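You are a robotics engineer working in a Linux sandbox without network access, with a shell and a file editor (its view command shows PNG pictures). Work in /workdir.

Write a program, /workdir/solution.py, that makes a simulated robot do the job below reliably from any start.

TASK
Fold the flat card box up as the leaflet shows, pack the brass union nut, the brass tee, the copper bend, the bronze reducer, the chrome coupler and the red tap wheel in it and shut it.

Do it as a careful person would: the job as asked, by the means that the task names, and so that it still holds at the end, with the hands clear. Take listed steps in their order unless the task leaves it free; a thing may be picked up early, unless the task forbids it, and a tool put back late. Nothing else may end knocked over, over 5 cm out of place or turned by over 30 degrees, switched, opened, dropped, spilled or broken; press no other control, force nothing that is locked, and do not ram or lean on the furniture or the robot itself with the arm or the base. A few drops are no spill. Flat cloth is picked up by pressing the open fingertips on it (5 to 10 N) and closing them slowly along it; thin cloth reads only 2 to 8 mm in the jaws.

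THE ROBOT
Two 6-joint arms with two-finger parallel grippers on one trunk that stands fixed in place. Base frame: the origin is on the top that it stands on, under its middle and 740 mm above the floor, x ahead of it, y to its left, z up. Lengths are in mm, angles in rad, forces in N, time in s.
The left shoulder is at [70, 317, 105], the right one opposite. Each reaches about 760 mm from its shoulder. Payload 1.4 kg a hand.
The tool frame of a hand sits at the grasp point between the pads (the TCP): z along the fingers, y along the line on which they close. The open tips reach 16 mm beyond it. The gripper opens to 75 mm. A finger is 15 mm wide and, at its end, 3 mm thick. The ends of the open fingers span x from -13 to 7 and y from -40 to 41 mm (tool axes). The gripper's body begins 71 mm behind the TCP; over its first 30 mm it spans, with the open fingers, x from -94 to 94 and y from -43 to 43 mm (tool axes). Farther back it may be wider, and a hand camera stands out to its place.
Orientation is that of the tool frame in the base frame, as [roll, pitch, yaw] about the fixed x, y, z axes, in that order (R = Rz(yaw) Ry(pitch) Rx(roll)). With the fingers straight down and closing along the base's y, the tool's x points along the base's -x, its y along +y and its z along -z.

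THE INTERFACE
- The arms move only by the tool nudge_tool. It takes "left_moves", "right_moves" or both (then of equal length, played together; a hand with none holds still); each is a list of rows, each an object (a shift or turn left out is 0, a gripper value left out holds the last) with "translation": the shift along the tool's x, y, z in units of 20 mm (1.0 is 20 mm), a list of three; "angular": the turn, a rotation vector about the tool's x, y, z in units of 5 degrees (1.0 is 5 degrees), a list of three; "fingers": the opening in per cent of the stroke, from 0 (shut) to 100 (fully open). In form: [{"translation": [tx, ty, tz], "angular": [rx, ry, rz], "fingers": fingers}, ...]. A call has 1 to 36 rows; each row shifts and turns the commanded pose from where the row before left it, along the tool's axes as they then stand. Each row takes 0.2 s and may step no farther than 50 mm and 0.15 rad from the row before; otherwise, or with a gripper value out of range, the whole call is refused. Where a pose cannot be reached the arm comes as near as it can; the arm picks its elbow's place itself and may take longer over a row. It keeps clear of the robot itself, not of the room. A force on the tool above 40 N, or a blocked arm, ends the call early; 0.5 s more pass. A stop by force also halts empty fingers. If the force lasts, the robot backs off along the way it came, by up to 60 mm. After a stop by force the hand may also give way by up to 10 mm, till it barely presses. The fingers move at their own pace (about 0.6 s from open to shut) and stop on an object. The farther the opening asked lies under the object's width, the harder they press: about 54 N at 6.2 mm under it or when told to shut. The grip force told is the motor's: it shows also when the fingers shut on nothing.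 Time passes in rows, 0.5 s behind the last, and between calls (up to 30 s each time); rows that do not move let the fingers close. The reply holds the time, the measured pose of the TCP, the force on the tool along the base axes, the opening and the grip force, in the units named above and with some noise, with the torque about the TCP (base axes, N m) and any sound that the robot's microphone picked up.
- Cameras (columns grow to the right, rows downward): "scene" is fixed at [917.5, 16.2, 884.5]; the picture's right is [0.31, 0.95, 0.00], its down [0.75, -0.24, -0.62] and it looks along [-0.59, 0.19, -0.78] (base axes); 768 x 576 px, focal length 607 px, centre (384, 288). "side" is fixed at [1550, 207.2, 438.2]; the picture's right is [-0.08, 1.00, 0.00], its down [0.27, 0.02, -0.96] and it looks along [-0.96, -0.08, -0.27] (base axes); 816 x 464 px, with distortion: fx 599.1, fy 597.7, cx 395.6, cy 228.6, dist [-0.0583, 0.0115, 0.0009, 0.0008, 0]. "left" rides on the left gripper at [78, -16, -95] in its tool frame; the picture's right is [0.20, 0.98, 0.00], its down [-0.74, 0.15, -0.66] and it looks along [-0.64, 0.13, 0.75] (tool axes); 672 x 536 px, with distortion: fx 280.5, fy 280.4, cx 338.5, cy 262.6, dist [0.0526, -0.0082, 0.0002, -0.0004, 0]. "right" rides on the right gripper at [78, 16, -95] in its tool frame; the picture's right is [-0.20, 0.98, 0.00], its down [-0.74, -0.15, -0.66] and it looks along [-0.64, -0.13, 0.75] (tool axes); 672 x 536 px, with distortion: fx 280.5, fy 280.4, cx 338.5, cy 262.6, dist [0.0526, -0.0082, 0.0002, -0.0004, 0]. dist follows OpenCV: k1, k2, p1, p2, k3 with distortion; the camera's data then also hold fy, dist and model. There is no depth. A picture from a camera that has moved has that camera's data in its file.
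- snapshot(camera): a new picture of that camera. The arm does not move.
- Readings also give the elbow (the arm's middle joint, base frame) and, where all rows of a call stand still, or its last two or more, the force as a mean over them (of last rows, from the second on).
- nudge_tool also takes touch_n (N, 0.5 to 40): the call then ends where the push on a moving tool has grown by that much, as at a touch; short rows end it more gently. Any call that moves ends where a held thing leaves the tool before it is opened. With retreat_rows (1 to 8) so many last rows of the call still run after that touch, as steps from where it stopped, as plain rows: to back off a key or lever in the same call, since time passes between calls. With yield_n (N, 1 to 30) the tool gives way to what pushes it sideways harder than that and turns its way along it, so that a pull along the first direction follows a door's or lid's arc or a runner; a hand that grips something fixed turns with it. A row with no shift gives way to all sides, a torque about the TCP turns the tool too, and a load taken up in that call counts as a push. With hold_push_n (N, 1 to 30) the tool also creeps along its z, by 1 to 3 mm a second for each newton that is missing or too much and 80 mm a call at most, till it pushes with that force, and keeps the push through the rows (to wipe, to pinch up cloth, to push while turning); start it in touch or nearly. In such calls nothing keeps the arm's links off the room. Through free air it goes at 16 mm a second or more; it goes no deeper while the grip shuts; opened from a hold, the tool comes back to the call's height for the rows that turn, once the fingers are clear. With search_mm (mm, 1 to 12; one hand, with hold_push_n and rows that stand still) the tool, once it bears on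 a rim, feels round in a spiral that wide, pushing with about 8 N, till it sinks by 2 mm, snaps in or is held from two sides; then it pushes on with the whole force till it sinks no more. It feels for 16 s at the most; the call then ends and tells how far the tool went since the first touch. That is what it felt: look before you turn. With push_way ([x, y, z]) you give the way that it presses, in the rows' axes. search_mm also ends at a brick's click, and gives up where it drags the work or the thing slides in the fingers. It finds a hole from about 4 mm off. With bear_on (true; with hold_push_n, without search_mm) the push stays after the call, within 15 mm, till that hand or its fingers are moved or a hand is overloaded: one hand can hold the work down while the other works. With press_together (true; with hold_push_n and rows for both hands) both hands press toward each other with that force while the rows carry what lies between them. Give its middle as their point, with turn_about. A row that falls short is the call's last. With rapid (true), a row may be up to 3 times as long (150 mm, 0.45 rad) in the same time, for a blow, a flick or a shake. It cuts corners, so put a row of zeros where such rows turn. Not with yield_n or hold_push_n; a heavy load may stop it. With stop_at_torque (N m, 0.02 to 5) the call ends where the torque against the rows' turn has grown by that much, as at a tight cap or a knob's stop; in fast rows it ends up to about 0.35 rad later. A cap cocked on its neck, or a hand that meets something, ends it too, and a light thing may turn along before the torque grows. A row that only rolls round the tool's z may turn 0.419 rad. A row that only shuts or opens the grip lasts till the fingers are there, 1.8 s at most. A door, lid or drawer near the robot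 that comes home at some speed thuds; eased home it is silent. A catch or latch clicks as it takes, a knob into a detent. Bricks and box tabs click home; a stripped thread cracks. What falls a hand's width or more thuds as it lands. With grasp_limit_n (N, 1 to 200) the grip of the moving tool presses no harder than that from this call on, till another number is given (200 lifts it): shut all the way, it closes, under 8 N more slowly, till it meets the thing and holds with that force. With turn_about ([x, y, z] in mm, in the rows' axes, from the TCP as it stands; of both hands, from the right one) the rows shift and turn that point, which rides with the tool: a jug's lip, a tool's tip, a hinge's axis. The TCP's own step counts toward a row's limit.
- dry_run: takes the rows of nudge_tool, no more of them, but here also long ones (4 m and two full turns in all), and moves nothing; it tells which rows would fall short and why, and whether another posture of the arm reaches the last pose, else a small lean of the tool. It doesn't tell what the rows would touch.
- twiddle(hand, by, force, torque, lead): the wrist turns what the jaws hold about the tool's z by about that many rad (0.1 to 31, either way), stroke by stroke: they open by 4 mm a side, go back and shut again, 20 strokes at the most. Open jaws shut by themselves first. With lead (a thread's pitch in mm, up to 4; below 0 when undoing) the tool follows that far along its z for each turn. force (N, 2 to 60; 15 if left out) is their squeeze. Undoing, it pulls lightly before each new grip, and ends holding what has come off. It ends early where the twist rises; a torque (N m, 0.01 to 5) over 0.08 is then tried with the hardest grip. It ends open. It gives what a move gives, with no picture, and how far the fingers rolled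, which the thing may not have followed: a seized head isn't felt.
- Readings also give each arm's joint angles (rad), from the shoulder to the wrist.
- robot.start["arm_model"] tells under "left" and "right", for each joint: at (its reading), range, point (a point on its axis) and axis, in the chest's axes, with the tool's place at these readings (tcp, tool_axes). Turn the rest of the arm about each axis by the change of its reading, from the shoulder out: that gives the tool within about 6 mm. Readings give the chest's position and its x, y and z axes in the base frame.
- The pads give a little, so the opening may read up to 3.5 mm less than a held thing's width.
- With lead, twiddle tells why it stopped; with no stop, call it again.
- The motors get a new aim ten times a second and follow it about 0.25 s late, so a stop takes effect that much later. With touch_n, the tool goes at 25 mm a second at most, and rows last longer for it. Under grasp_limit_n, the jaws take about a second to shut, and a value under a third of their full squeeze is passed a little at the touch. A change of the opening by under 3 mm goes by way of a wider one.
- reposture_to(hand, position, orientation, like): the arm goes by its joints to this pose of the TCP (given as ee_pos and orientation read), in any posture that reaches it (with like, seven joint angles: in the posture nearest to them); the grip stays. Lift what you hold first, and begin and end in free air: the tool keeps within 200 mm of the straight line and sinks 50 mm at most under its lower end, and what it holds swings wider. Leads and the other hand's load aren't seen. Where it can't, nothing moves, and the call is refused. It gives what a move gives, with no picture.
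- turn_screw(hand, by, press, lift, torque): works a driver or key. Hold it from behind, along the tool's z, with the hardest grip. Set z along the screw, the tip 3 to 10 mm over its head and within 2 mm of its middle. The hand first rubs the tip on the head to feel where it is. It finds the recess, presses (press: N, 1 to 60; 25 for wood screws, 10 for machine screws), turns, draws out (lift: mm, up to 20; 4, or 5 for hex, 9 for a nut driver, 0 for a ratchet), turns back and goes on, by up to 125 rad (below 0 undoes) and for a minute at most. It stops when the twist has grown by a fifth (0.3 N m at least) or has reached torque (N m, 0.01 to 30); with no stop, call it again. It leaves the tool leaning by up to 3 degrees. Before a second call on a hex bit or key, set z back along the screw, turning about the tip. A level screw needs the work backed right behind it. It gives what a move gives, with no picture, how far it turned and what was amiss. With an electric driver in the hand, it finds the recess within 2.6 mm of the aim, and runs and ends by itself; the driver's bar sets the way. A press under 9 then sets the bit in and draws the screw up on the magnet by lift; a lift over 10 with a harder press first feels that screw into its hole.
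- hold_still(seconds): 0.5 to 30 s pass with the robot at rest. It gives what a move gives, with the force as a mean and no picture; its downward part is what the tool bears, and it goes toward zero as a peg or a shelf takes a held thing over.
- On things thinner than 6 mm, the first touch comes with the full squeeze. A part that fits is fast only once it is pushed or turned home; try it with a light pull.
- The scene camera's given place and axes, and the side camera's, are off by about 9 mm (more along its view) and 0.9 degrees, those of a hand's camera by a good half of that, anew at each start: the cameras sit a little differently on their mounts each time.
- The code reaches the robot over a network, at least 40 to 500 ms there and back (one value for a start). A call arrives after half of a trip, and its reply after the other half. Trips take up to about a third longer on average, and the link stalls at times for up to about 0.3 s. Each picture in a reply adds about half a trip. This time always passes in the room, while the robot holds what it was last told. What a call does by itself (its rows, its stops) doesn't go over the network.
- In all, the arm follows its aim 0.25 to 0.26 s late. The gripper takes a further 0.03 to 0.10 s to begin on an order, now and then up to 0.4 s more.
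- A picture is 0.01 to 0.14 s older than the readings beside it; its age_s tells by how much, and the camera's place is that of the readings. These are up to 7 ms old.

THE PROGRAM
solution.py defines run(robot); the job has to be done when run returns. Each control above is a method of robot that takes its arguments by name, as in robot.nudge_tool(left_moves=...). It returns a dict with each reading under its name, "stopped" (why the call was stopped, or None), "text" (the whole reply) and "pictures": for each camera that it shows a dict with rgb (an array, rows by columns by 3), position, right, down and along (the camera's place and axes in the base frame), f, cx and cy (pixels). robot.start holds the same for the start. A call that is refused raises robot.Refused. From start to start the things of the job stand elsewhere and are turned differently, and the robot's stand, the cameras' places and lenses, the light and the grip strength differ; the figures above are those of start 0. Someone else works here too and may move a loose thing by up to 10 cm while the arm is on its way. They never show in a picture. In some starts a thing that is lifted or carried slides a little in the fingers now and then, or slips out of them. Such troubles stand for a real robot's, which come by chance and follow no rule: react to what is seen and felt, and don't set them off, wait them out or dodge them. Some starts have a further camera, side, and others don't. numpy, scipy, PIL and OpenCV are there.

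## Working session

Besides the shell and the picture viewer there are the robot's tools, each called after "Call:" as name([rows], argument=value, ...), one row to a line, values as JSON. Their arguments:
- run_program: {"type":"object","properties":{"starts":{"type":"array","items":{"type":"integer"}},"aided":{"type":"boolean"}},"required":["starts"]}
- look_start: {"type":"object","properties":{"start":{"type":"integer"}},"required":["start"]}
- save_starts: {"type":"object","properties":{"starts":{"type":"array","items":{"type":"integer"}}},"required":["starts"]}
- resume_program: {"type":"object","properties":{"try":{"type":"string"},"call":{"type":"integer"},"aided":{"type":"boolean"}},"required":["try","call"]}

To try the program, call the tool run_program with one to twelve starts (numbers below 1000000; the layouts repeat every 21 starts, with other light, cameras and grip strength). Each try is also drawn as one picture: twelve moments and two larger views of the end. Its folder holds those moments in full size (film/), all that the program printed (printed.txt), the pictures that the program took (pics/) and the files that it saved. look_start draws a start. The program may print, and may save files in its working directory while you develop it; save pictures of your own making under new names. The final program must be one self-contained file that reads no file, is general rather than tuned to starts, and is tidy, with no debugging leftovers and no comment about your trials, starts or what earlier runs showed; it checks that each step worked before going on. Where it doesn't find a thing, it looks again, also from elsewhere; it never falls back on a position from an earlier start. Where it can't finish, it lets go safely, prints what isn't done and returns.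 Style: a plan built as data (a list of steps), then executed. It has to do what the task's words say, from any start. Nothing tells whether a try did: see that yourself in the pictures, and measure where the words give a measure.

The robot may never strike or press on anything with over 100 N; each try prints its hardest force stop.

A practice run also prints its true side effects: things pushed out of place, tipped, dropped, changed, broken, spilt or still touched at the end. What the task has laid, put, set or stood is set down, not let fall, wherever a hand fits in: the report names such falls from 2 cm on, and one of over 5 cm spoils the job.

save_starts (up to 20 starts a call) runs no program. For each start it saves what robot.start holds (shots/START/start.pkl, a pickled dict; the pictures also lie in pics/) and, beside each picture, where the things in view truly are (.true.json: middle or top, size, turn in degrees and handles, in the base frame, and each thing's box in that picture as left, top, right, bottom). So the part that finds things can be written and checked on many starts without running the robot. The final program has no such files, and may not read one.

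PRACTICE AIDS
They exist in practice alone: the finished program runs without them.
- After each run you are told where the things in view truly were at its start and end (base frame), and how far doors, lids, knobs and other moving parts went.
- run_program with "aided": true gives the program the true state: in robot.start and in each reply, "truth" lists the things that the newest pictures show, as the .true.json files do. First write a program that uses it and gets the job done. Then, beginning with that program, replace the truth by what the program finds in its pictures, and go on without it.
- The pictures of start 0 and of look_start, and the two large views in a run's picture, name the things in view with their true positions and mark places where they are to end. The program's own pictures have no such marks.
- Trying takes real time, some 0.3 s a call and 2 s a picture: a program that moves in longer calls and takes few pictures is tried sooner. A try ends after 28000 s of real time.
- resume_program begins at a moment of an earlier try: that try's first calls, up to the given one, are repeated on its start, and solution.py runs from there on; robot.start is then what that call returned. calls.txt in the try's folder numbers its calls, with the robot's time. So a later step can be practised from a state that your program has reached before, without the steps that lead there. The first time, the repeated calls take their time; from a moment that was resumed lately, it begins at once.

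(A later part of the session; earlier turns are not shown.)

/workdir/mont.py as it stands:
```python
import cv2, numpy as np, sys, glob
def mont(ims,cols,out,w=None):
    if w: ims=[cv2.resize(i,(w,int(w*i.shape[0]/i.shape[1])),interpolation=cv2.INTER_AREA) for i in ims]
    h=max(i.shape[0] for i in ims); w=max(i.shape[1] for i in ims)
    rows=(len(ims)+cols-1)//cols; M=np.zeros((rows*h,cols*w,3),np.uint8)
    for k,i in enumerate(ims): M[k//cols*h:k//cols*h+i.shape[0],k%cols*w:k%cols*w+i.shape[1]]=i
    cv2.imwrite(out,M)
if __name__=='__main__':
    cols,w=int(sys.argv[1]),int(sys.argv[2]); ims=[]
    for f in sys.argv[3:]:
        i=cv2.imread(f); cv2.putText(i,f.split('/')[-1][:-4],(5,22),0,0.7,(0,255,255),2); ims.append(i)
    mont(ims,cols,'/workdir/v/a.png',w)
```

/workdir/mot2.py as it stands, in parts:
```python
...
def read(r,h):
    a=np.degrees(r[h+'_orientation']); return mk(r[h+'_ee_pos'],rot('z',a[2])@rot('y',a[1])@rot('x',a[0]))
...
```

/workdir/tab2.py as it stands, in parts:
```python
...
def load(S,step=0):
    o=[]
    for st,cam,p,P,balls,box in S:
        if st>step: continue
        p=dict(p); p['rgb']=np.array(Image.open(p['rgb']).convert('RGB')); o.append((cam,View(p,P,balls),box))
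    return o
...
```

View /workdir/runs/096_start5025/film.png

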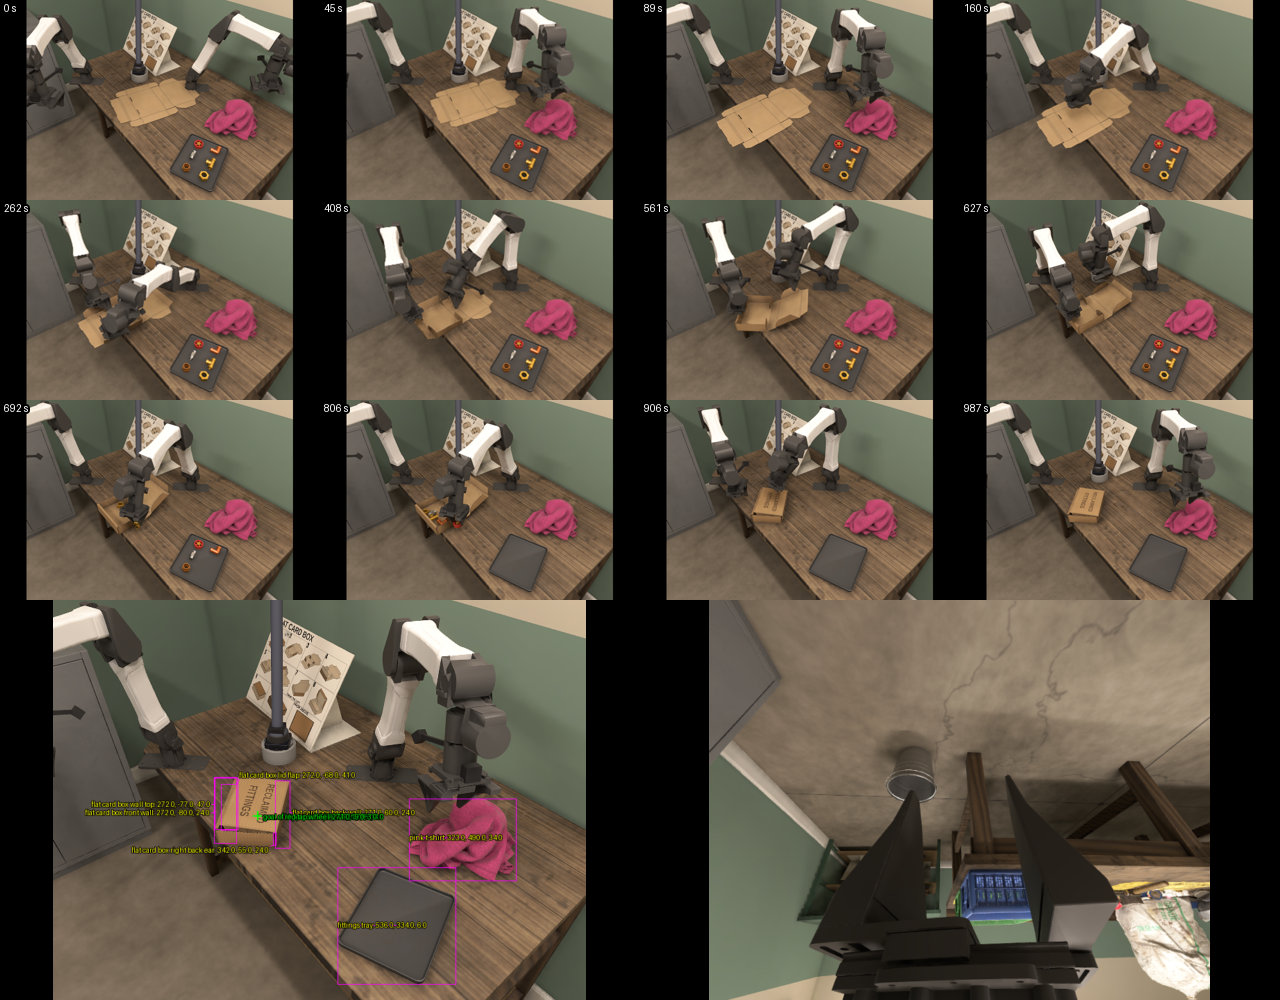

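```bash
cd /workdir; ls runs/096_start5025/pics | grep png | tail -70 | tr '\n' ' '; echo; sed -n 400,560p runs/096_start5025/calls.txt | awk '{printf "%s:%s:%s ", $1,$2,substr($4,1,4)}'
```

```text
379_scene.png 386_left.png 387_scene.png 395_left.png 396_scene.png 400_scene.png 403_left.png 408_left.png 409_scene.png 411_left.png 416_left.png 418_left.png 423_left.png 424_scene.png 426_left.png 431_left.png 433_left.png 438_left.png 439_scene.png 441_left.png 445_left.png 446_scene.png 450_left.png 454_left.png 459_left.png 461_left.png 466_left.png 467_scene.png 469_left.png 474_left.png 476_left.png 481_left.png 482_scene.png 484_left.png 488_left.png 492_left.png 497_left.png 499_left.png 504_left.png 505_scene.png 507_left.png 511_left.png 515_left.png 519_left.png 524_left.png 526_left.png 528_left.png 530_right.png 535_left.png 536_right.png 541_left.png 542_right.png 549_scene.png 550_left.png 551_right.png 558_scene.png 559_left.png 560_right.png 564_scene.png 565_left.png 566_right.png 573_scene.png 574_left.png 575_right.png 582_scene.png 583_left.png 584_right.png 591_scene.png 592_left.png 593_right.png 
400:720.5:nudg 401:722.0:nudg 402:722.1:snap 403:722.5:snap 404:729.2:nudg 405:730.7:nudg 406:731.8:nudg 407:732.0:snap 408:734.1:nudg 409:735.6:nudg 410:736.7:nudg 411:736.8:snap 412:739.0:nudg 413:740.0:nudg 414:741.5:nudg 415:742.6:nudg 416:742.8:snap 417:746.9:nudg 418:747.0:snap 419:750.3:nudg 420:751.6:nudg 421:752.9:nudg 422:755.2:nudg 423:755.4:snap 424:755.6:snap 425:757.5:nudg 426:757.6:snap 427:759.8:nudg 428:760.9:nudg 429:762.4:nudg 430:763.5:nudg 431:763.6:snap 432:767.3:nudg 433:767.6:snap 434:770.6:nudg 435:771.9:nudg 436:773.2:nudg 437:775.5:nudg 438:775.6:snap 439:775.9:snap 440:778.0:nudg 441:778.2:snap 442:780.4:nudg 443:781.8:nudg 444:782.9:nudg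 445:783.0:snap 446:785.2:nudg 447:786.7:nudg 448:787.6:nudg 449:787.8:snap 450:789.9:nudg 451:791.0:nudg 452:792.4:nudg 453:793.5:nudg 454:793.7:snap 455:797.5:nudg 456:797.6:snap 457:800.5:nudg 458:801.9:nudg 459:803.2:nudg 460:805.5:nudg 461:805.6:snap 462:805.9:snap 463:807.9:nudg 464:808.0:snap 465:810.1:nudg 466:811.6:nudg 467:812.5:nudg 468:812.6:snap 469:814.8:nudg 470:816.3:nudg 471:817.3:nudg 472:817.6:snap 473:819.8:nudg 474:821.2:nudg 475:822.3:nudg 476:822.5:snap 477:824.7:nudg 478:826.1:nudg 479:827.6:nudg 480:828.7:nudg 481:828.8:snap 482:830.6:nudg 483:830.8:snap 484:833.6:nudg 485:833.8:snap 486:836.6:nudg 487:836.7:snap 488:839.0:nudg 489:840.3:nudg 490:843.8:nudg 491:847.1:nudg 492:847.3:snap 493:847.7:snap 494:849.2:nudg 495:850.7:nudg 496:853.1:nudg 497:853.2:snap 498:853.5:snap 499:855.3:nudg 500:858.0:nudg 501:859.5:nudg 502:863.0:nudg 503:868.0:nudg 504:870.5:nudg 505:870.7:snap 506:870.9:snap 507:871.2:snap 508:879.2:nudg 509:880.2:nudg 510:881.3:nudg 511:885.7:nudg 512:888.0:nudg 513:890.3:nudg 514:890.4:snap 515:890.7:snap 516:890.9:snap 517:898.8:nudg 518:903.5:hold 519:905.7:nudg 520:905.9:snap 521:906.2:snap 522:906.4:snap 523:914.3:nudg 524:915.4:nudg 525:917.3:nudg 526:920.2:nudg 527:924.8:hold 528:926.9:nudg 529:927.1:snap 530:927.3:snap 531:927.6:snap 532:935.7:nudg 533:936.8:nudg 534:938.7:nudg 535:941.6:nudg 536:946.2:hold 537:948.3:nudg 538:948.5:snap 539:948.7:snap 540:949.0:snap 541:956.6:nudg 542:957.7:nudg 543:959.6:nudg 544:962.5:nudg 545:967.1:hold 546:969.2:nudg 547:969.4:snap 548:969.6:snap 549:969.8:snap 550:977.5:nudg 551:979.4:nudg 552:980.2:nudg 553:981.9:nudg 554:984.8:nudg 555:987.3:nudg 
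```

```bash
cd /workdir; P=runs/096_start5025/pics; ls $P | grep left.png | tail -48 | tr '\n' ' '; python3 mont.py 5 400 $(for n in 411 416 426 431 441 445 450 454 469 474 484 488 492 497 499 507 511 515 519 524; do echo $P/${n}_left.png; done)
```

```text
357_left.png 360_left.png 370_left.png 378_left.png 386_left.png 395_left.png 403_left.png 408_left.png 411_left.png 416_left.png 418_left.png 423_left.png 426_left.png 431_left.png 433_left.png 438_left.png 441_left.png 445_left.png 450_left.png 454_left.png 459_left.png 461_left.png 466_left.png 469_left.png 474_left.png 476_left.png 481_left.png 484_left.png 488_left.png 492_left.png 497_left.png 499_left.png 504_left.png 507_left.png 511_left.png 515_left.png 519_left.png 524_left.png 526_left.png 528_left.png 535_left.png 541_left.png 550_left.png 559_left.png 565_left.png 574_left.png 583_left.png 592_left.png 
```

View /workdir/v/a.png

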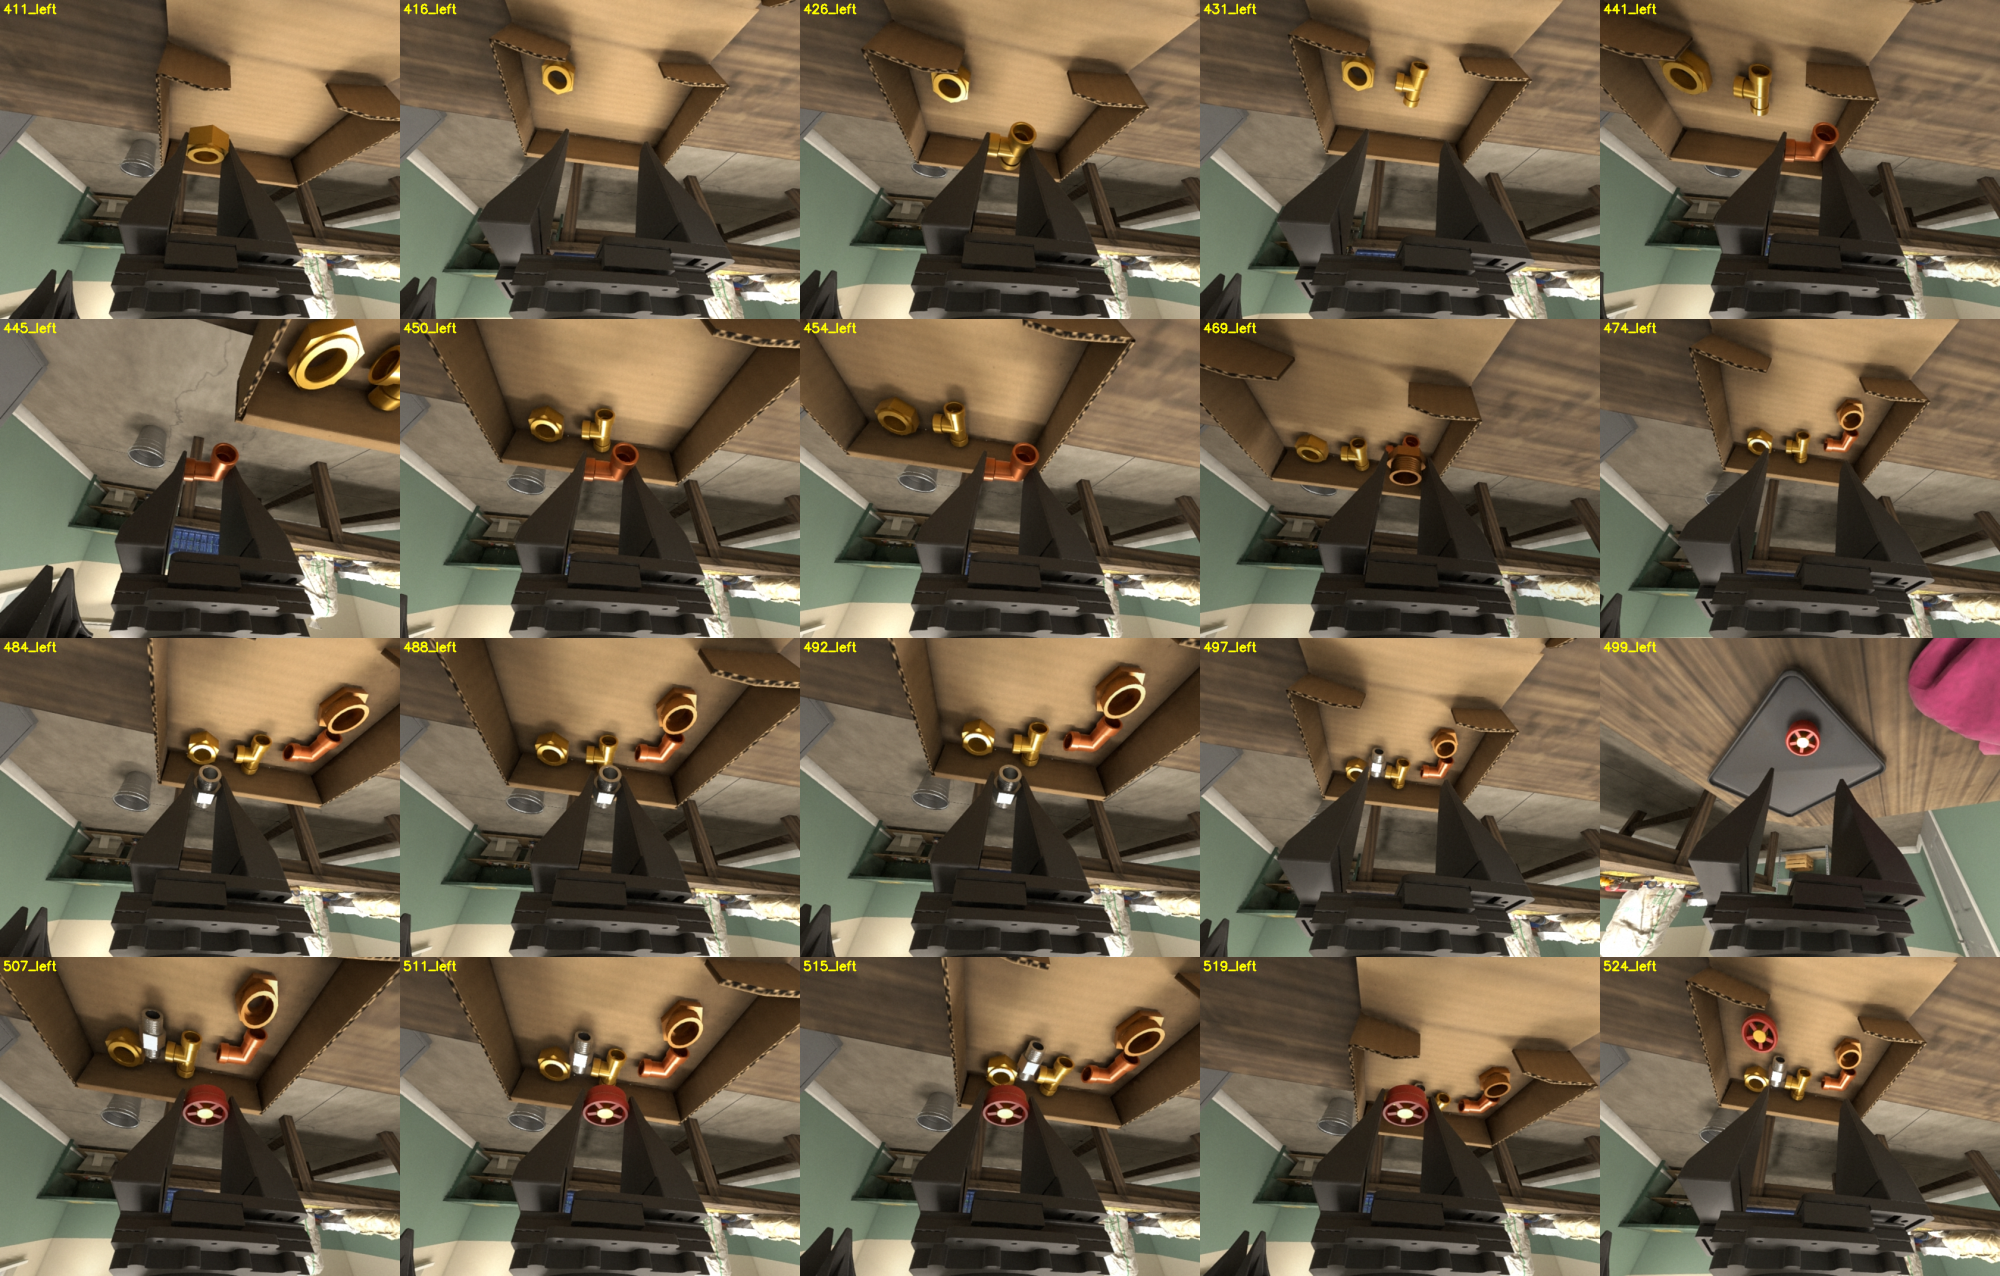

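```bash
cd /workdir; P=runs/096_start5025/pics; python3 mont.py 3 660 $P/439_scene.png $P/441_left.png $P/445_left.png $P/446_scene.png $P/450_left.png $P/592_left.png; cat $P/441_left.json | head -c 900; echo; cat $P/445_left.json | head -c 900; echo;  cat $P/450_left.json | head -c 900; sed -n 395,412p runs/096_start5025/calls.txt
```

```text
{"position": [244.7, 81.2, 149.6], "right": [0.5332, 0.8359, -0.1301], "down": [0.4758, -0.1691, 0.8631], "along": [0.6995, -0.5221, -0.4879], "f": 280.5, "cx": 338.5, "cy": 262.6, "fy": 280.4, "dist": [0.0526, -0.0082, 0.0002, -0.0004, 0], "model": "radial", "age_s": 0.027}
{"position": [223.9, -128.3, 137.2], "right": [0.5282, 0.8186, -0.2257], "down": [0.4348, -0.0325, 0.9], "along": [0.7294, -0.5735, -0.3731], "f": 280.5, "cx": 338.5, "cy": 262.6, "fy": 280.4, "dist": [0.0526, -0.0082, 0.0002, -0.0004, 0], "model": "radial", "age_s": 0.033}
{"position": [250.7, 5.7, 151.4], "right": [0.52, 0.8428, -0.1385], "down": [0.4877, -0.1598, 0.8583], "along": [0.7012, -0.5139, -0.4941], "f": 280.5, "cx": 338.5, "cy": 262.6, "fy": 280.4, "dist": [0.0526, -0.0082, 0.0002, -0.0004, 0], "model": "radial", "age_s": 0.017}395 712.8 s snapshot
396 713.2 s snapshot
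397 715.0 s nudge_tool
398 715.2 s snapshot
399 719.0 s nudge_tool
400 720.5 s nudge_tool
401 722.0 s nudge_tool
402 722.1 s snapshot
403 722.5 s snapshot
404 729.2 s nudge_tool
405 730.7 s nudge_tool
406 731.8 s nudge_tool
407 732.0 s snapshot
408 734.1 s nudge_tool
409 735.6 s nudge_tool
410 736.7 s nudge_tool
411 736.8 s snapshot
412 739.0 s nudge_tool
```

View /workdir/v/a.png

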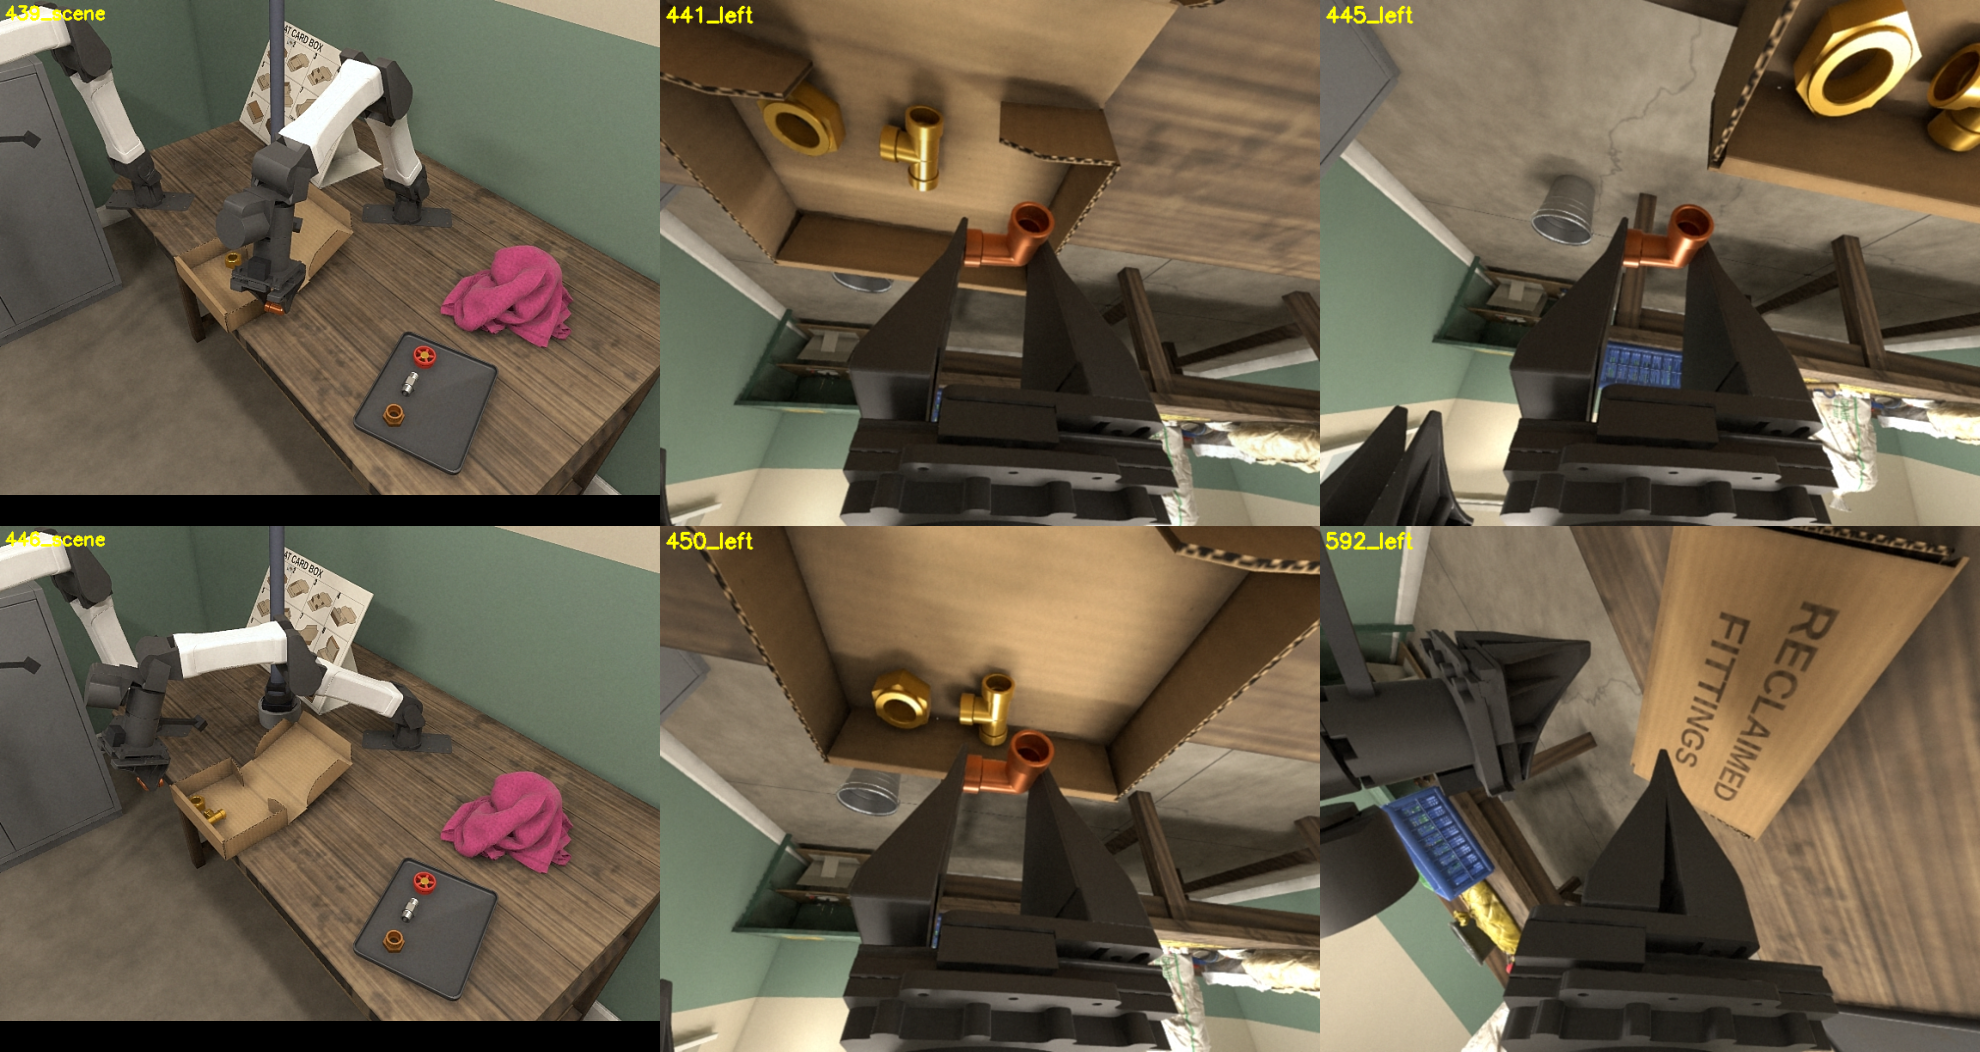

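```bash
cd /workdir; cat dev.py; echo ------; cat full.py; echo ------; cat replay.py; echo ------; cat ed.py; ls -la runs/094_start4047; nproc; free -g
```

```text
"development harness: logs views with truth, marks for resume"
import sys,pickle,time,os,traceback
sys.path.insert(0,'/workdir')
import prog
from prog import *
del run
np.set_printoptions(precision=1,suppress=True,linewidth=200)
NM={'right lid wing':'right wing','left lid wing':'left wing','lid flap':'flap'}
TAB=planar((254.6+301.3)/2**.5,(254.6-301.3)/2**.5,45)
def xy(T): return '(%.1f %.1f %.1f)'%(T[0,3],T[1,3],yaw_of(T))
def ab(n): return 'lid' if n=='lid' else ''.join(w[0] for w in n.split())
class Spy:
    def __init__(s,robot): s.robot=robot; s.start=robot.start; s.Refused=robot.Refused; s.calls=0; s.truth={}; s.known={}; s.t0=time.time()
    def __getattr__(s,n):
        def f(**k):
            r=getattr(s.robot,n)(**k); s.calls+=1; s.last=r
            if V.get('record'): pickle.dump((n,k,r),V['record']); V['record'].flush()
            if n=='snapshot': s.truth={t['name']:t for t in r.get('truth') or []}; s.known.update(s.truth)
            short=[l for l in r['text'].split('\n') if not l.startswith(('left_','right_','chest','clock')) and 'joints allow' not in l and 'so far' not in l] if n!='snapshot' else []
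            if short: print('  !!',s.calls,' / '.join(short)[:260])
            return r
        return f
LOG=[]; V=dict(verbose=True)
def truth_line(rig):
    T=rig.robot.truth; b=T.get('flat card box'); o=''
    if b: o='true '+xy(inv(TAB)@planar(*b['centre'][:2],b['yaw']))+(' tilt %d'%b['tilt'] if b.get('tilt') else '')
    return o+' '+' '.join('%s=%.0f'%(ab(NM.get(n[14:],n[14:])),t['now']) for n,t in T.items() if abs(t.get('now',0))>1.5)
_view=Rig.view
def view(rig,c):
    v=_view(rig,c); p=dict(rig.robot.last['pictures'][c]); p['rgb']=None
    LOG.append(dict(cam=c,pic=p,file=len(LOG),pose=v.pose.copy(),balls=v.balls,box=rig.box.copy(),angles=dict(rig.angles),truth=rig.robot.truth,known=dict(rig.robot.known),r={k:x for k,x in rig.reply.items() if k not in('pictures','truth')},call=rig.robot.calls,step=V.get('step')))
    os.makedirs('views',exist_ok=True); cv2.imwrite('views/%03d.png'%(len(LOG)-1),v.rgb[:,:,::-1].astype(np.uint8))
    if V['verbose']: print('   view',len(LOG)-1,c[0],truth_line(rig)[:V.get('cut',26)])
    return v
Rig.view=view
_play=Rig.play; RES=[]
def play(rig,paths,widths,*a):
    try: _play(rig,paths,widths,*a)
    finally:
        for h in paths:
            a=rig.arms[h]; RES.append(dict(h=h,call=rig.robot.calls,step=V.get('step'),err=np.degrees(rig.joints(h)-a.goal),drag=a.drag.copy(),push=a.push@rig.box[:3,:3],q=a.goal,at=rig.at(h),aim=rig.aim(h),F=np.array(rig.reply[h+'_contact_force'])@rig.box[:3,:3],w=rig.width(h),t=rig.reply['clock']))
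Rig.play=play
def wrap_print(name,fmt):
    f=getattr(prog,name)
    def g(*a,**k):
        t=time.process_time(); r=f(*a,**k)
        if sys._getframe(1).f_code.co_name not in ('search_box','<listcomp>','<genexpr>') or name!='find_box':
            if V['verbose']: print('    ',name,fmt(r,a),'%.1fs'%(time.process_time()-t))
        return r
    setattr(prog,name,g)
def tb(T): return xy(inv(V['rig'].table if V['rig'].table is not None else TAB)@T)
wrap_print('find_box',lambda r,a:tb(r[0])+' q%.2f'%r[1])
wrap_print('search_box',lambda r,a:tb(r[0])+' q%.2f'%r[1])
wrap_print('find_angle',lambda r,a:'%s %.0f q%.2f'%(a[3],*r))
wrap_print('find_table',lambda r,a:xy(inv(TAB)@r))
wrap_print('fit_arms',lambda r,a:' '.join(map(tb,r[1]))+' misses '+str(np.array(r[2])))
MARKS={}
def mark(rig,i):
    d={k:v for k,v in rig.__dict__.items() if k not in('robot','reply','sightings','overviews')}
    MARKS[i]=pickle.dumps((d,rig.robot.calls,rig.robot.known)); save()
def save():
    pickle.dump(MARKS,open('marks.pkl','wb')); pickle.dump((LOG,RES),open('log.pkl','wb'))
def setup(robot,resume=None):
    spy=Spy(robot); rig=Rig.__new__(Rig) if resume else Rig(spy); V['rig']=rig; rig.robot,rig.reply=spy,robot.start
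    if resume:
        rig.__dict__.update({k:v for k,v in Rig(type('S',(),dict(start=pickle.load(open('/workdir/shots/0/start.pkl','rb'))))).__dict__.items() if k not in('robot','reply')})
        d,spy.calls,spy.known=pickle.loads(pickle.load(open('/workdir/runs/%s/marks.pkl'%resume[0],'rb'))[resume[1]]); rig.__dict__.update(d)
        if rig.carrying is False: rig.carrying=None
    return rig
_cs=prog.creases_stand
def creases_stand(rig,places,creases):
    rig.robot.known={}; ok=_cs(rig,places,creases)
    def tr():
        K={NM.get(n[14:],n[14:]):t['now'] for n,t in rig.robot.known.items() if 'now' in t}
        return {n:K.get(n) for n in creases}
    t=tr(); print('  CHECK',ok,' '.join('%s %.0f/%s'%(ab(n),rig.angles[n],t[n]) for n in creases))
    if not ok and V.get('lenient') and all(t[n] is not None and c[0]-3<=t[n]<=c[2] for n,c in creases.items()):
        rig.angles.update({n:c[1] if t[n] is None else t[n] for n,c in creases.items()}); return True
    return ok
prog.creases_stand=creases_stand
_ls=prog.lid_shows
def lid_shows(rig,wanted):
    rig.robot.known={}; ok=_ls(rig,wanted); K={NM.get(n[14:],n[14:]):t['now'] for n,t in rig.robot.known.items() if 'now' in t}
    print('  CHECK',ok,' '.join('%s %.0f/%s'%(ab(n),rig.angles.get(n,0),K.get(n)) for n in ('back wall','lid','flap'))); return ok
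prog.lid_shows=lid_shows
exec(open('/workdir/src/y_plan.py').read(),prog.__dict__); PLAN=prog.PLAN
def steps(rig,first=0,last=99,plan=None):
    V.setdefault('lenient',True)
    try:
        for i,st in list(enumerate(plan or PLAN))[first:last]:
            V['step']=i; mark(rig,i); print('STEP',i,st.text,'call',rig.robot.calls,'t %.0f real %.0f mem %d'%(rig.reply['clock'],time.time()-rig.robot.t0,__import__('resource').getrusage(0).ru_maxrss/1000))
            try: prog.carry_out(rig,st)
            except GiveUp as e: print('FAILED',e); mark(rig,i+1); prog.let_go(rig); break
        else: mark(rig,i+1)
        save(); print('END',i+1,'call',rig.robot.calls,'t %.0f real %.0f mem %d'%(rig.reply['clock'],time.time()-rig.robot.t0,__import__('resource').getrusage(0).ru_maxrss/1000))
    except Exception: traceback.print_exc(file=sys.stdout,limit=-3); save()
def peek(rig,tag='',cams=('right','scene')):
    K={}
    for c in cams:
        rig.robot.snapshot(camera=c); K.update({NM.get(n[14:],n[14:]):t['now'] for n,t in rig.robot.truth.items() if 'now' in t})
        if all(n in K for n in ('front wall','wall top','inner wall')): break
    b=rig.robot.known.get('flat card box'); o=''
    if all(n in K for n in ('front wall','wall top','inner wall')):
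        o='tab %s'%apply(panel_poses(K)['inner wall'],[50,-165.4,1.5])[1:]
    print('  PEEK',tag,rig.robot.calls,'R',rig.at('right')[:3,3],'w%.1f g%.0f'%(rig.width('right'),rig.reply['right_grasp_force']),o,' '.join('%s=%.1f'%(ab(n),a) for n,a in K.items() if abs(a)>1.5),'box',b and xy(inv(TAB)@planar(*b['centre'][:2],b['yaw'])),b and b.get('tilt'),rig.sounds)
def ff(r,a):
    rig=V['rig']; T=rig.robot.truth; o=[]
    for n,(P,q) in r.items():
        t=T.get(n) or rig.robot.known.get(n); e=''
        if t:
            E=inv(rig.table@inv(TAB)@planar(*t['centre'][:2],t['yaw']))@P; e=' e(%.0f %.0f%s)'%(E[0,3],E[1,3],' %.0f'%yaw_of(E) if len(FITTINGS[n].grasps)<3 else '')
        o.append('%s %.2f%s'%(n.split()[-1],q,e))
    return ', '.join(o)
wrap_print('find_fittings',ff)
wrap_print('grasp_for',lambda r,a:'%s way %d w%d head %.0f pitch %.0f at %s'%(a[1],r[0],r[2],bearing(r[1][:3,1])-90,np.degrees(np.arccos(-r[1][2,2])),r[1][:2,3]))
_play2=Rig.play
def play2(rig,paths,*a):
    _play2(rig,paths,*a)
    if V.get('peek') and paths and rig.robot.calls>=V['peek']:
        K={}; b=None
        for c in V.get('cams',('scene','right')):
            r=rig.robot.snapshot(camera=c); K.update({NM.get(n[14:],n[14:]):t['now'] for n,t in rig.robot.truth.items() if 'now' in t}); b=rig.robot.truth.get('flat card box',b)
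            os.makedirs('peek',exist_ok=True); V['n']=V.get('n',0)+1; cv2.imwrite('peek/%03d.png'%V['n'],np.asarray(r['pictures'][c]['rgb'])[:,:,::-1])
        print('  PEEK',V['n'],rig.robot.calls,'L',rig.at('left')[:3,3],'R',rig.at('right')[:3,3],'w%.0f'%rig.width('right'),' '.join('%s=%.0f'%(ab(n),a) for n,a in K.items() if n in V.get('watch',('back wall','lid','flap','left wing','right wing'))),'box',b and xy(inv(TAB)@planar(*b['centre'][:2],b['yaw'])),b and b.get('tilt'))
Rig.play=play2
wrap_print('search_blank',lambda r,a:tb(r))
------
import sys; sys.path.insert(0,'/workdir')
from dev import *
def run(robot):
    V['lenient']=False; V['record']=open('replies.pkl','wb'); pickle.dump(robot.start,V['record'])
    keep=sys.stdout; sys.stdout=open('dev.txt','w',buffering=1)
    try: steps(setup(robot))
    finally: sys.stdout=keep
    print(open('dev.txt').read().strip().split('\n')[-1])
------
"run prog on the recorded replies of a run, as far as its calls agree"
import sys,pickle,glob,time,resource,importlib
prog=importlib.import_module(sys.argv[2] if len(sys.argv)>2 else 'prog')
f=open(sorted(glob.glob('/workdir/runs/'+sys.argv[1]+'*/replies.pkl'),key=len)[0],'rb')
class Robot:
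    class Refused(Exception): pass
    start=pickle.load(f); n=0; same=0
    def __getattr__(s,name):
        def call(**k):
            n,k0,r=pickle.load(f); Robot.n+=1; Robot.same+=k==k0
            if n!=name or k.get('camera')!=k0.get('camera'): print('calls part at',Robot.n,name,n,'same',Robot.same); sys.exit()
            return r
        return call
t=time.time(); prog.run(Robot()); print('calls',Robot.n,'same',Robot.same,'%.0f s'%(time.time()-t),resource.getrusage(0).ru_maxrss//1000,'MB')
------
def sub(f,*pairs):
    s=open('/workdir/src/'+f).read()
    for a,b in zip(pairs[::2],pairs[1::2]):
        assert s.count(a)==1,(f,a,s.count(a)); s=s.replace(a,b)
    open('/workdir/src/'+f,'w').write(s)
def between(f,a,b,new):
    s=open('/workdir/src/'+f).read(); i=s.index(a); j=s.index(b,i) if b else len(s)
    open('/workdir/src/'+f,'w').write(s[:i]+new+s[j:])
total 142536
drwxr-xr-x   5 agent agent      4096 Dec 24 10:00 .
drwxr-xr-x 178 agent agent      4096 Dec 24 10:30 ..
-rw-r--r--   1 agent agent     11195 Jan  1  1970 calls.txt
-rw-r--r--   1 agent agent     16825 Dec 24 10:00 dev.txt
drwxr-xr-x   2 agent agent      4096 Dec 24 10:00 film
-rw-r--r--   1 agent agent   1412265 Jan  1  1970 film.png
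-rw-r--r--   1 agent agent   1260449 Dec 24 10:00 log.pkl
-rw-r--r--   1 agent agent    289515 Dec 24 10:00 marks.pkl
drwxr-xr-x   2 agent agent     12288 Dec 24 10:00 pics
-rw-r--r--   1 agent agent        40 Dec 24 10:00 printed.txt
-rw-r--r--   1 agent agent 142910402 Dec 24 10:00 replies.pkl
-rw-r--r--   1 agent agent       355 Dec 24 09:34 solution.py
drwxr-xr-x   2 agent agent      4096 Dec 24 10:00 views
2
               total        used        free      shared  buff/cache   available
Mem:               3           0           3           0           0           3
Swap:              0           0           0
```

```bash
cd /workdir; cat res_at.py; ls runs | grep -E '^09[2-4]' | tr '\n' ' '; sed -n 1,12p runs/094_start4047/dev.txt | cut -c1-260; grep -n "pack the" runs/094_start4047/dev.txt | cut -c1-260 | head -20
```

```text
"writes solution.py resuming from RUN at step MARK; prints the call"
import sys,pickle,glob,os
from prog import *
run=os.path.basename(sorted(glob.glob('/workdir/runs/'+sys.argv[1]+'*'))[0]); m=int(sys.argv[2]); last=sys.argv[3] if len(sys.argv)>3 else 99
print(run,'call',pickle.loads(pickle.load(open(f'/workdir/runs/{run}/marks.pkl','rb'))[m])[1])
open('solution.py','w').write(f'''import sys; sys.path.insert(0,'/workdir')
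from dev import *
def run(robot):
    rig=setup(robot,({run!r},{m}))
    steps(rig,{m},{last})
''')
092_start4001 092_start4004 092_start4005 092_start4007 092_start4010 092_start4012 092_start4013 092_start4015 092_start4019 093_start4028 093_start4032 093_start4035 093_start4038 093_start4039 093_start4041 093_start4042 093_start4048 093_start4052 094_start4032 094_start4033 094_start4037 094_start4043 094_start4044 094_start4045 094_start4047 094_start4050 094_start4051 STEP 0 find the box call 0 t 0 real 0 mem 108
   view 0 s true (-7.8 193.1 22.0) 
     search_blank (-8.5 207.9 24.0) 0.1s
   view 1 l true (-7.8 193.1 22.0) 
   view 2 l true (-7.8 193.1 22.0) 
   view 3 l true (-7.8 193.1 22.0) 
   view 4 l true (-7.8 193.1 22.0) 
   view 5 r true (-7.8 193.1 22.0) 
   view 6 r true (-7.8 193.1 22.0) 
   view 7 r true (-7.8 193.1 22.0) 
   view 8 r true (-7.8 193.1 22.0) 
   view 9 s true (-7.8 193.1 22.0) 
195:STEP 22 pack the brass union nut call 361 t 726 real 1114 mem 355
218:STEP 23 pack the brass tee call 385 t 768 real 1171 mem 632
233:STEP 24 pack the copper bend call 400 t 792 real 1205 mem 632
248:STEP 25 pack the bronze reducer call 415 t 817 real 1243 mem 632
263:STEP 26 pack the chrome coupler call 431 t 841 real 1280 mem 632
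278:STEP 27 pack the red tap wheel call 446 t 865 real 1316 mem 632
```

```bash
cd /workdir; cat > locstat.py <<'E'
import sys,glob,re
import numpy as np
Q={}
for f in sorted(glob.glob('runs/09[234]_*/dev.txt')):
    L=open(f).read().split('\n'); step=None; cams=''
    for i,l in enumerate(L):
        if l.startswith('STEP'): step=int(l.split()[1])
        if l.startswith('   view'):
            cams=(cams if L[i-1].startswith('   view') else '')+l.split()[2]; tr=l.split('true')[-1] if 'true' in l else ''
        m=re.match(r'\s+find_box (\(.*\)) q(\S+)',l)
        if m and L[i-1].startswith('   view') and step<29:
            q=float(m[2]); Q.setdefault((step if step<22 else 22,cams),[]).append(q)
            m2=re.match(r'\s+find_box (\(.*\)) q(\S+)',L[i+1])
            if m2: print(f[5:19],step,cams,'true',tr,'near',m[1],m[2],'far',m2[1],m2[2],'TAKEN' if float(m2[2])>max(q+.08,.2) else '')
for k in sorted(Q): print(k,len(Q[k]),np.round(np.percentile(Q[k],[0,5,50]),2))
E
python3 locstat.py > /tmp/ls.txt; grep -c far /tmp/ls.txt; grep TAKEN /tmp/ls.txt | cut -c1-170; echo; grep far /tmp/ls.txt | grep -v TAKEN | awk '$2>=22' | cut -c1-170 | head -40; grep -v far /tmp/ls.txt
```

```text
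631

092_start4001/ 22 l true  (-55.9 53.1 -0.0) lbe near (-52.2 53.3 -0.3) 0.25 far (79.9 -44.8 -0.6) 0.13 
092_start4001/ 22 l true  (-55.9 53.1 -0.0) wt= near (-54.2 55.4 0.5) 0.24 far (-54.5 55.5 0.4) 0.24 
092_start4001/ 23 l true  (-55.9 53.1 -0.0) bw= near (-53.8 55.4 0.7) 0.22 far (-53.9 55.1 0.7) 0.22 
092_start4001/ 23 l true  (-55.9 53.1 -0.0) wt= near (-48.3 57.4 -0.2) 0.21 far (-53.3 57.0 -0.1) 0.21 
092_start4001/ 24 l true  (-55.9 53.1 -0.0) rbe near (-55.3 57.4 -0.7) 0.23 far (-53.3 62.2 5.3) 0.18 
092_start4001/ 24 l true  (-56.6 52.4 -0.0) lbe near (-55.4 54.4 0.7) 0.23 far (-53.6 54.8 0.6) 0.23 
092_start4001/ 25 l true  (-56.6 52.4 -0.0) ls= near (-51.9 55.9 0.2) 0.32 far (-51.8 56.1 0.1) 0.32 
092_start4001/ 25 l true  (-56.6 52.4 -0.0) rbe near (-54.4 55.4 0.5) 0.23 far (-51.0 54.7 1.0) 0.23 
092_start4001/ 26 l true  (-56.6 52.4 -0.0) wt= near (-55.4 54.9 -0.2) 0.35 far (-55.3 55.1 -0.3) 0.35 
092_start4001/ 26 l true  (-56.6 52.4 -0.0) wt= near (-55.4 55.9 -0.5) 0.24 far (-55.4 55.8 -0.5) 0.24 
092_start4001/ 27 l true  (-56.6 52.4 -0.0) lbe near (-54.9 52.9 -1.2) 0.25 far (-54.4 55.5 -0.6) 0.24 
092_start4001/ 28 l true  (-56.6 52.4 -0.0) wt= near (-52.4 55.4 -0.2) 0.24 far (-52.3 55.5 -0.3) 0.23 
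092_start4004/ 22 l true  (-53.1 51.7 -0.0) lbe near (-58.6 52.1 -0.0) 0.26 far (-58.6 52.0 -0.2) 0.27 
092_start4004/ 22 l true  (-55.2 51.0 -0.0) wt= near (-60.0 52.5 -0.5) 0.25 far (-59.9 52.5 -0.3) 0.25 
092_start4004/ 23 l true  (-55.2 51.0 -0.0) bw= near (-59.5 52.0 -2.0) 0.23 far (-59.5 52.0 -2.0) 0.23 
092_start4004/ 23 l true  (-55.9 50.3 -0.0) wt= near (-59.6 52.6 -0.5) 0.25 far (-59.5 53.0 -0.4) 0.26 
092_start4004/ 24 l true  (-55.9 50.3 -0.0) rbe near (-60.6 53.5 -2.0) 0.22 far (-112.2 -36.8 0.6) 0.23 
092_start4004/ 24 l true  (-55.9 50.3 -0.0) lbe near (-60.6 53.0 -0.7) 0.27 far (-60.2 53.1 -0.3) 0.28 
092_start4004/ 25 l true  (-55.9 50.3 -0.0) ls= near (-60.6 56.5 -0.2) 0.35 far (-60.9 57.8 -0.7) 0.33 
092_start4004/ 25 l true  (-55.9 50.3 -0.0) lbe near (-57.6 50.5 0.8) 0.26 far (-58.4 52.1 -0.4) 0.26 
092_start4004/ 26 l true  (-55.9 50.3 -0.0) lbe near (-63.2 52.5 -0.7) 0.27 far (-63.0 52.4 -0.6) 0.27 
092_start4004/ 27 l true  (-55.9 50.3 -0.0) lbe near (-61.7 49.5 -1.5) 0.26 far (-60.7 51.7 -0.4) 0.26 
092_start4004/ 28 l true  (-55.9 50.3 -0.0) wt= near (-60.2 51.4 -0.5) 0.27 far (-60.4 51.7 -0.7) 0.27 
092_start4005/ 22 l true  (-50.2 53.1 -0.0) lbe near (-59.3 54.9 0.5) 0.24 far (-58.7 55.0 -1.1) 0.23 
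092_start4005/ 22 l true  (-50.2 53.1 -0.0) wt= near (-58.3 55.9 -0.4) 0.26 far (-58.7 56.2 -0.5) 0.26 
092_start4005/ 23 l true  (-50.2 53.1 -0.0) bw= near (-57.9 52.9 -1.0) 0.25 far (-57.8 53.2 -1.1) 0.25 
092_start4005/ 23 l true  (-51.0 52.4 -0.0) wt= near (-57.3 55.3 0.1) 0.26 far (-57.4 55.0 -0.2) 0.25 
092_start4005/ 24 l true  (-51.0 52.4 -0.0) rbe near (-59.3 53.4 -2.0) 0.26 far (-59.0 53.6 -2.0) 0.25 
092_start4005/ 24 l true  (-51.0 52.4 -0.0) wt= near (-58.3 55.4 -0.2) 0.26 far (-58.4 55.5 -0.3) 0.26 
092_start4005/ 25 l true  (-51.0 52.4 -0.0) ls= near (-58.7 60.4 -0.2) 0.34 far (-55.8 65.9 -3.2) 0.27 
092_start4005/ 25 l true  (-51.0 52.4 -0.0) bw= near (-57.3 54.4 0.5) 0.24 far (-57.0 55.1 -0.1) 0.24 
092_start4005/ 26 l true  (-51.0 52.4 -0.0) wt= near (-58.8 54.4 -0.0) 0.29 far (-58.9 54.5 -0.1) 0.29 
092_start4005/ 27 ls true  (-51.0 52.4 -0.0) rs= near (-57.3 55.4 -0.2) 0.35 far (-57.5 55.8 -0.3) 0.35 
092_start4005/ 27 l true  (-51.0 52.4 -1.0) lbe near (-57.4 51.9 -0.7) 0.28 far (-57.1 54.0 0.0) 0.28 
092_start4005/ 28 l true  (-51.0 52.4 -1.0) wt= near (-57.4 54.9 -0.2) 0.26 far (-57.4 55.0 -0.1) 0.26 
092_start4007/ 22 l true  (-55.9 51.7 -0.0) lbe near (-57.3 52.8 1.0) 0.23 far (17.5 -50.0 2.4) 0.11 
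092_start4007/ 22 l true  (-55.9 51.7 -0.0) wt= near (-57.4 54.8 -0.2) 0.22 far (-57.4 54.5 -0.1) 0.22 
092_start4007/ 23 l true  (-55.9 51.7 -0.0) bw= near (-56.4 52.7 -0.7) 0.22 far (-59.5 54.8 0.1) 0.22 
092_start4007/ 23 l true  (-56.6 51.0 -0.0) wt= near (-58.8 54.8 -0.2) 0.23 far (-59.1 54.8 -0.2) 0.23 
092_start4007/ 24 l true  (-56.6 51.0 -0.0) rbe near (-60.3 52.3 -1.5) 0.25 far (-60.1 52.4 -1.4) 0.25 
(0, 'lll') 1 [0.32 0.32 0.32]
(0, 'llllrrr') 2 [0.07 0.08 0.12]
(1, 'lr') 63 [0.27 0.29 0.44]
(2, 'slr') 27 [0.47 0.5  0.57]
(3, 'lr') 27 [0.45 0.5  0.62]
(3, 'r') 27 [0.48 0.49 0.54]
(4, 'l') 27 [0.48 0.5  0.54]
(4, 'lr') 27 [0.32 0.37 0.45]
(5, 'l') 27 [0.51 0.51 0.54]
(6, 'l') 27 [0.45 0.47 0.55]
(7, 'l') 27 [0.53 0.53 0.56]
(8, 'lr') 27 [0.49 0.49 0.53]
(8, 'r') 27 [0.48 0.5  0.54]
(9, 'r') 27 [0.49 0.5  0.54]
(10, 'r') 27 [0.51 0.53 0.55]
(11, 'lr') 3 [0.41 0.41 0.44]
(11, 'r') 34 [0.51 0.55 0.59]
(11, 's') 4 [0.55 0.55 0.56]
(12, 'r') 49 [0.34 0.37 0.5 ]
(12, 's') 1 [0.44 0.44 0.44]
(13, 'lr') 1 [0.33 0.33 0.33]
(14, 'r') 26 [0.32 0.34 0.38]
(15, 'lr') 52 [0.21 0.26 0.29]
(15, 'ls') 26 [0.27 0.27 0.3 ]
(16, 'lr') 1 [0.25 0.25 0.25]
(16, 'ls') 26 [0.21 0.22 0.26]
(17, 'lr') 26 [0.25 0.25 0.32]
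(17, 'ls') 26 [0.28 0.29 0.34]
(18, 'lr') 26 [0.25 0.26 0.29]
(18, 'ls') 26 [0.28 0.29 0.32]
(19, 'ls') 26 [0.24 0.26 0.29]
(20, 'ls') 26 [0.25 0.25 0.3 ]
(21, 'ls') 26 [0.28 0.28 0.3 ]
(22, 'l') 339 [0.18 0.22 0.26]
(22, 'ls') 156 [0.28 0.32 0.37]
```

```bash
cd /workdir; cat > jumps.py <<'E'
import glob,re,pickle
import numpy as np
n=0
for f in sorted(glob.glob('runs/0[89]*/log.pkl')):
    try: LOG,RES=pickle.load(open(f,'rb'))
    except Exception as e: continue
    if not LOG or LOG[0].get('step')!=0: continue
    n+=1; last={}
    for v in LOG:
        for name,t in v['truth'].items():
            if name.startswith('flat card box ') : continue
            c=np.array(t['centre'][:2],float)
            if name in last:
                d=np.linalg.norm(c-last[name][0]); st=v['step']
                own=(name=='flat card box' and st in(1,2,15,17,18,19,29)) or (name not in('flat card box','fittings tray','pink t-shirt') and st>=22)
                if d>18 and not own: print(f[5:19],name,'step',last[name][1],'->',st,'d %.0f'%d)
            last[name]=(c,v['step'])
print(n)
E
python3 jumps.py | head -60; grep -l TAKEN /dev/null; ls runs/*/log.pkl | wc -l
```

```text
63
145
```

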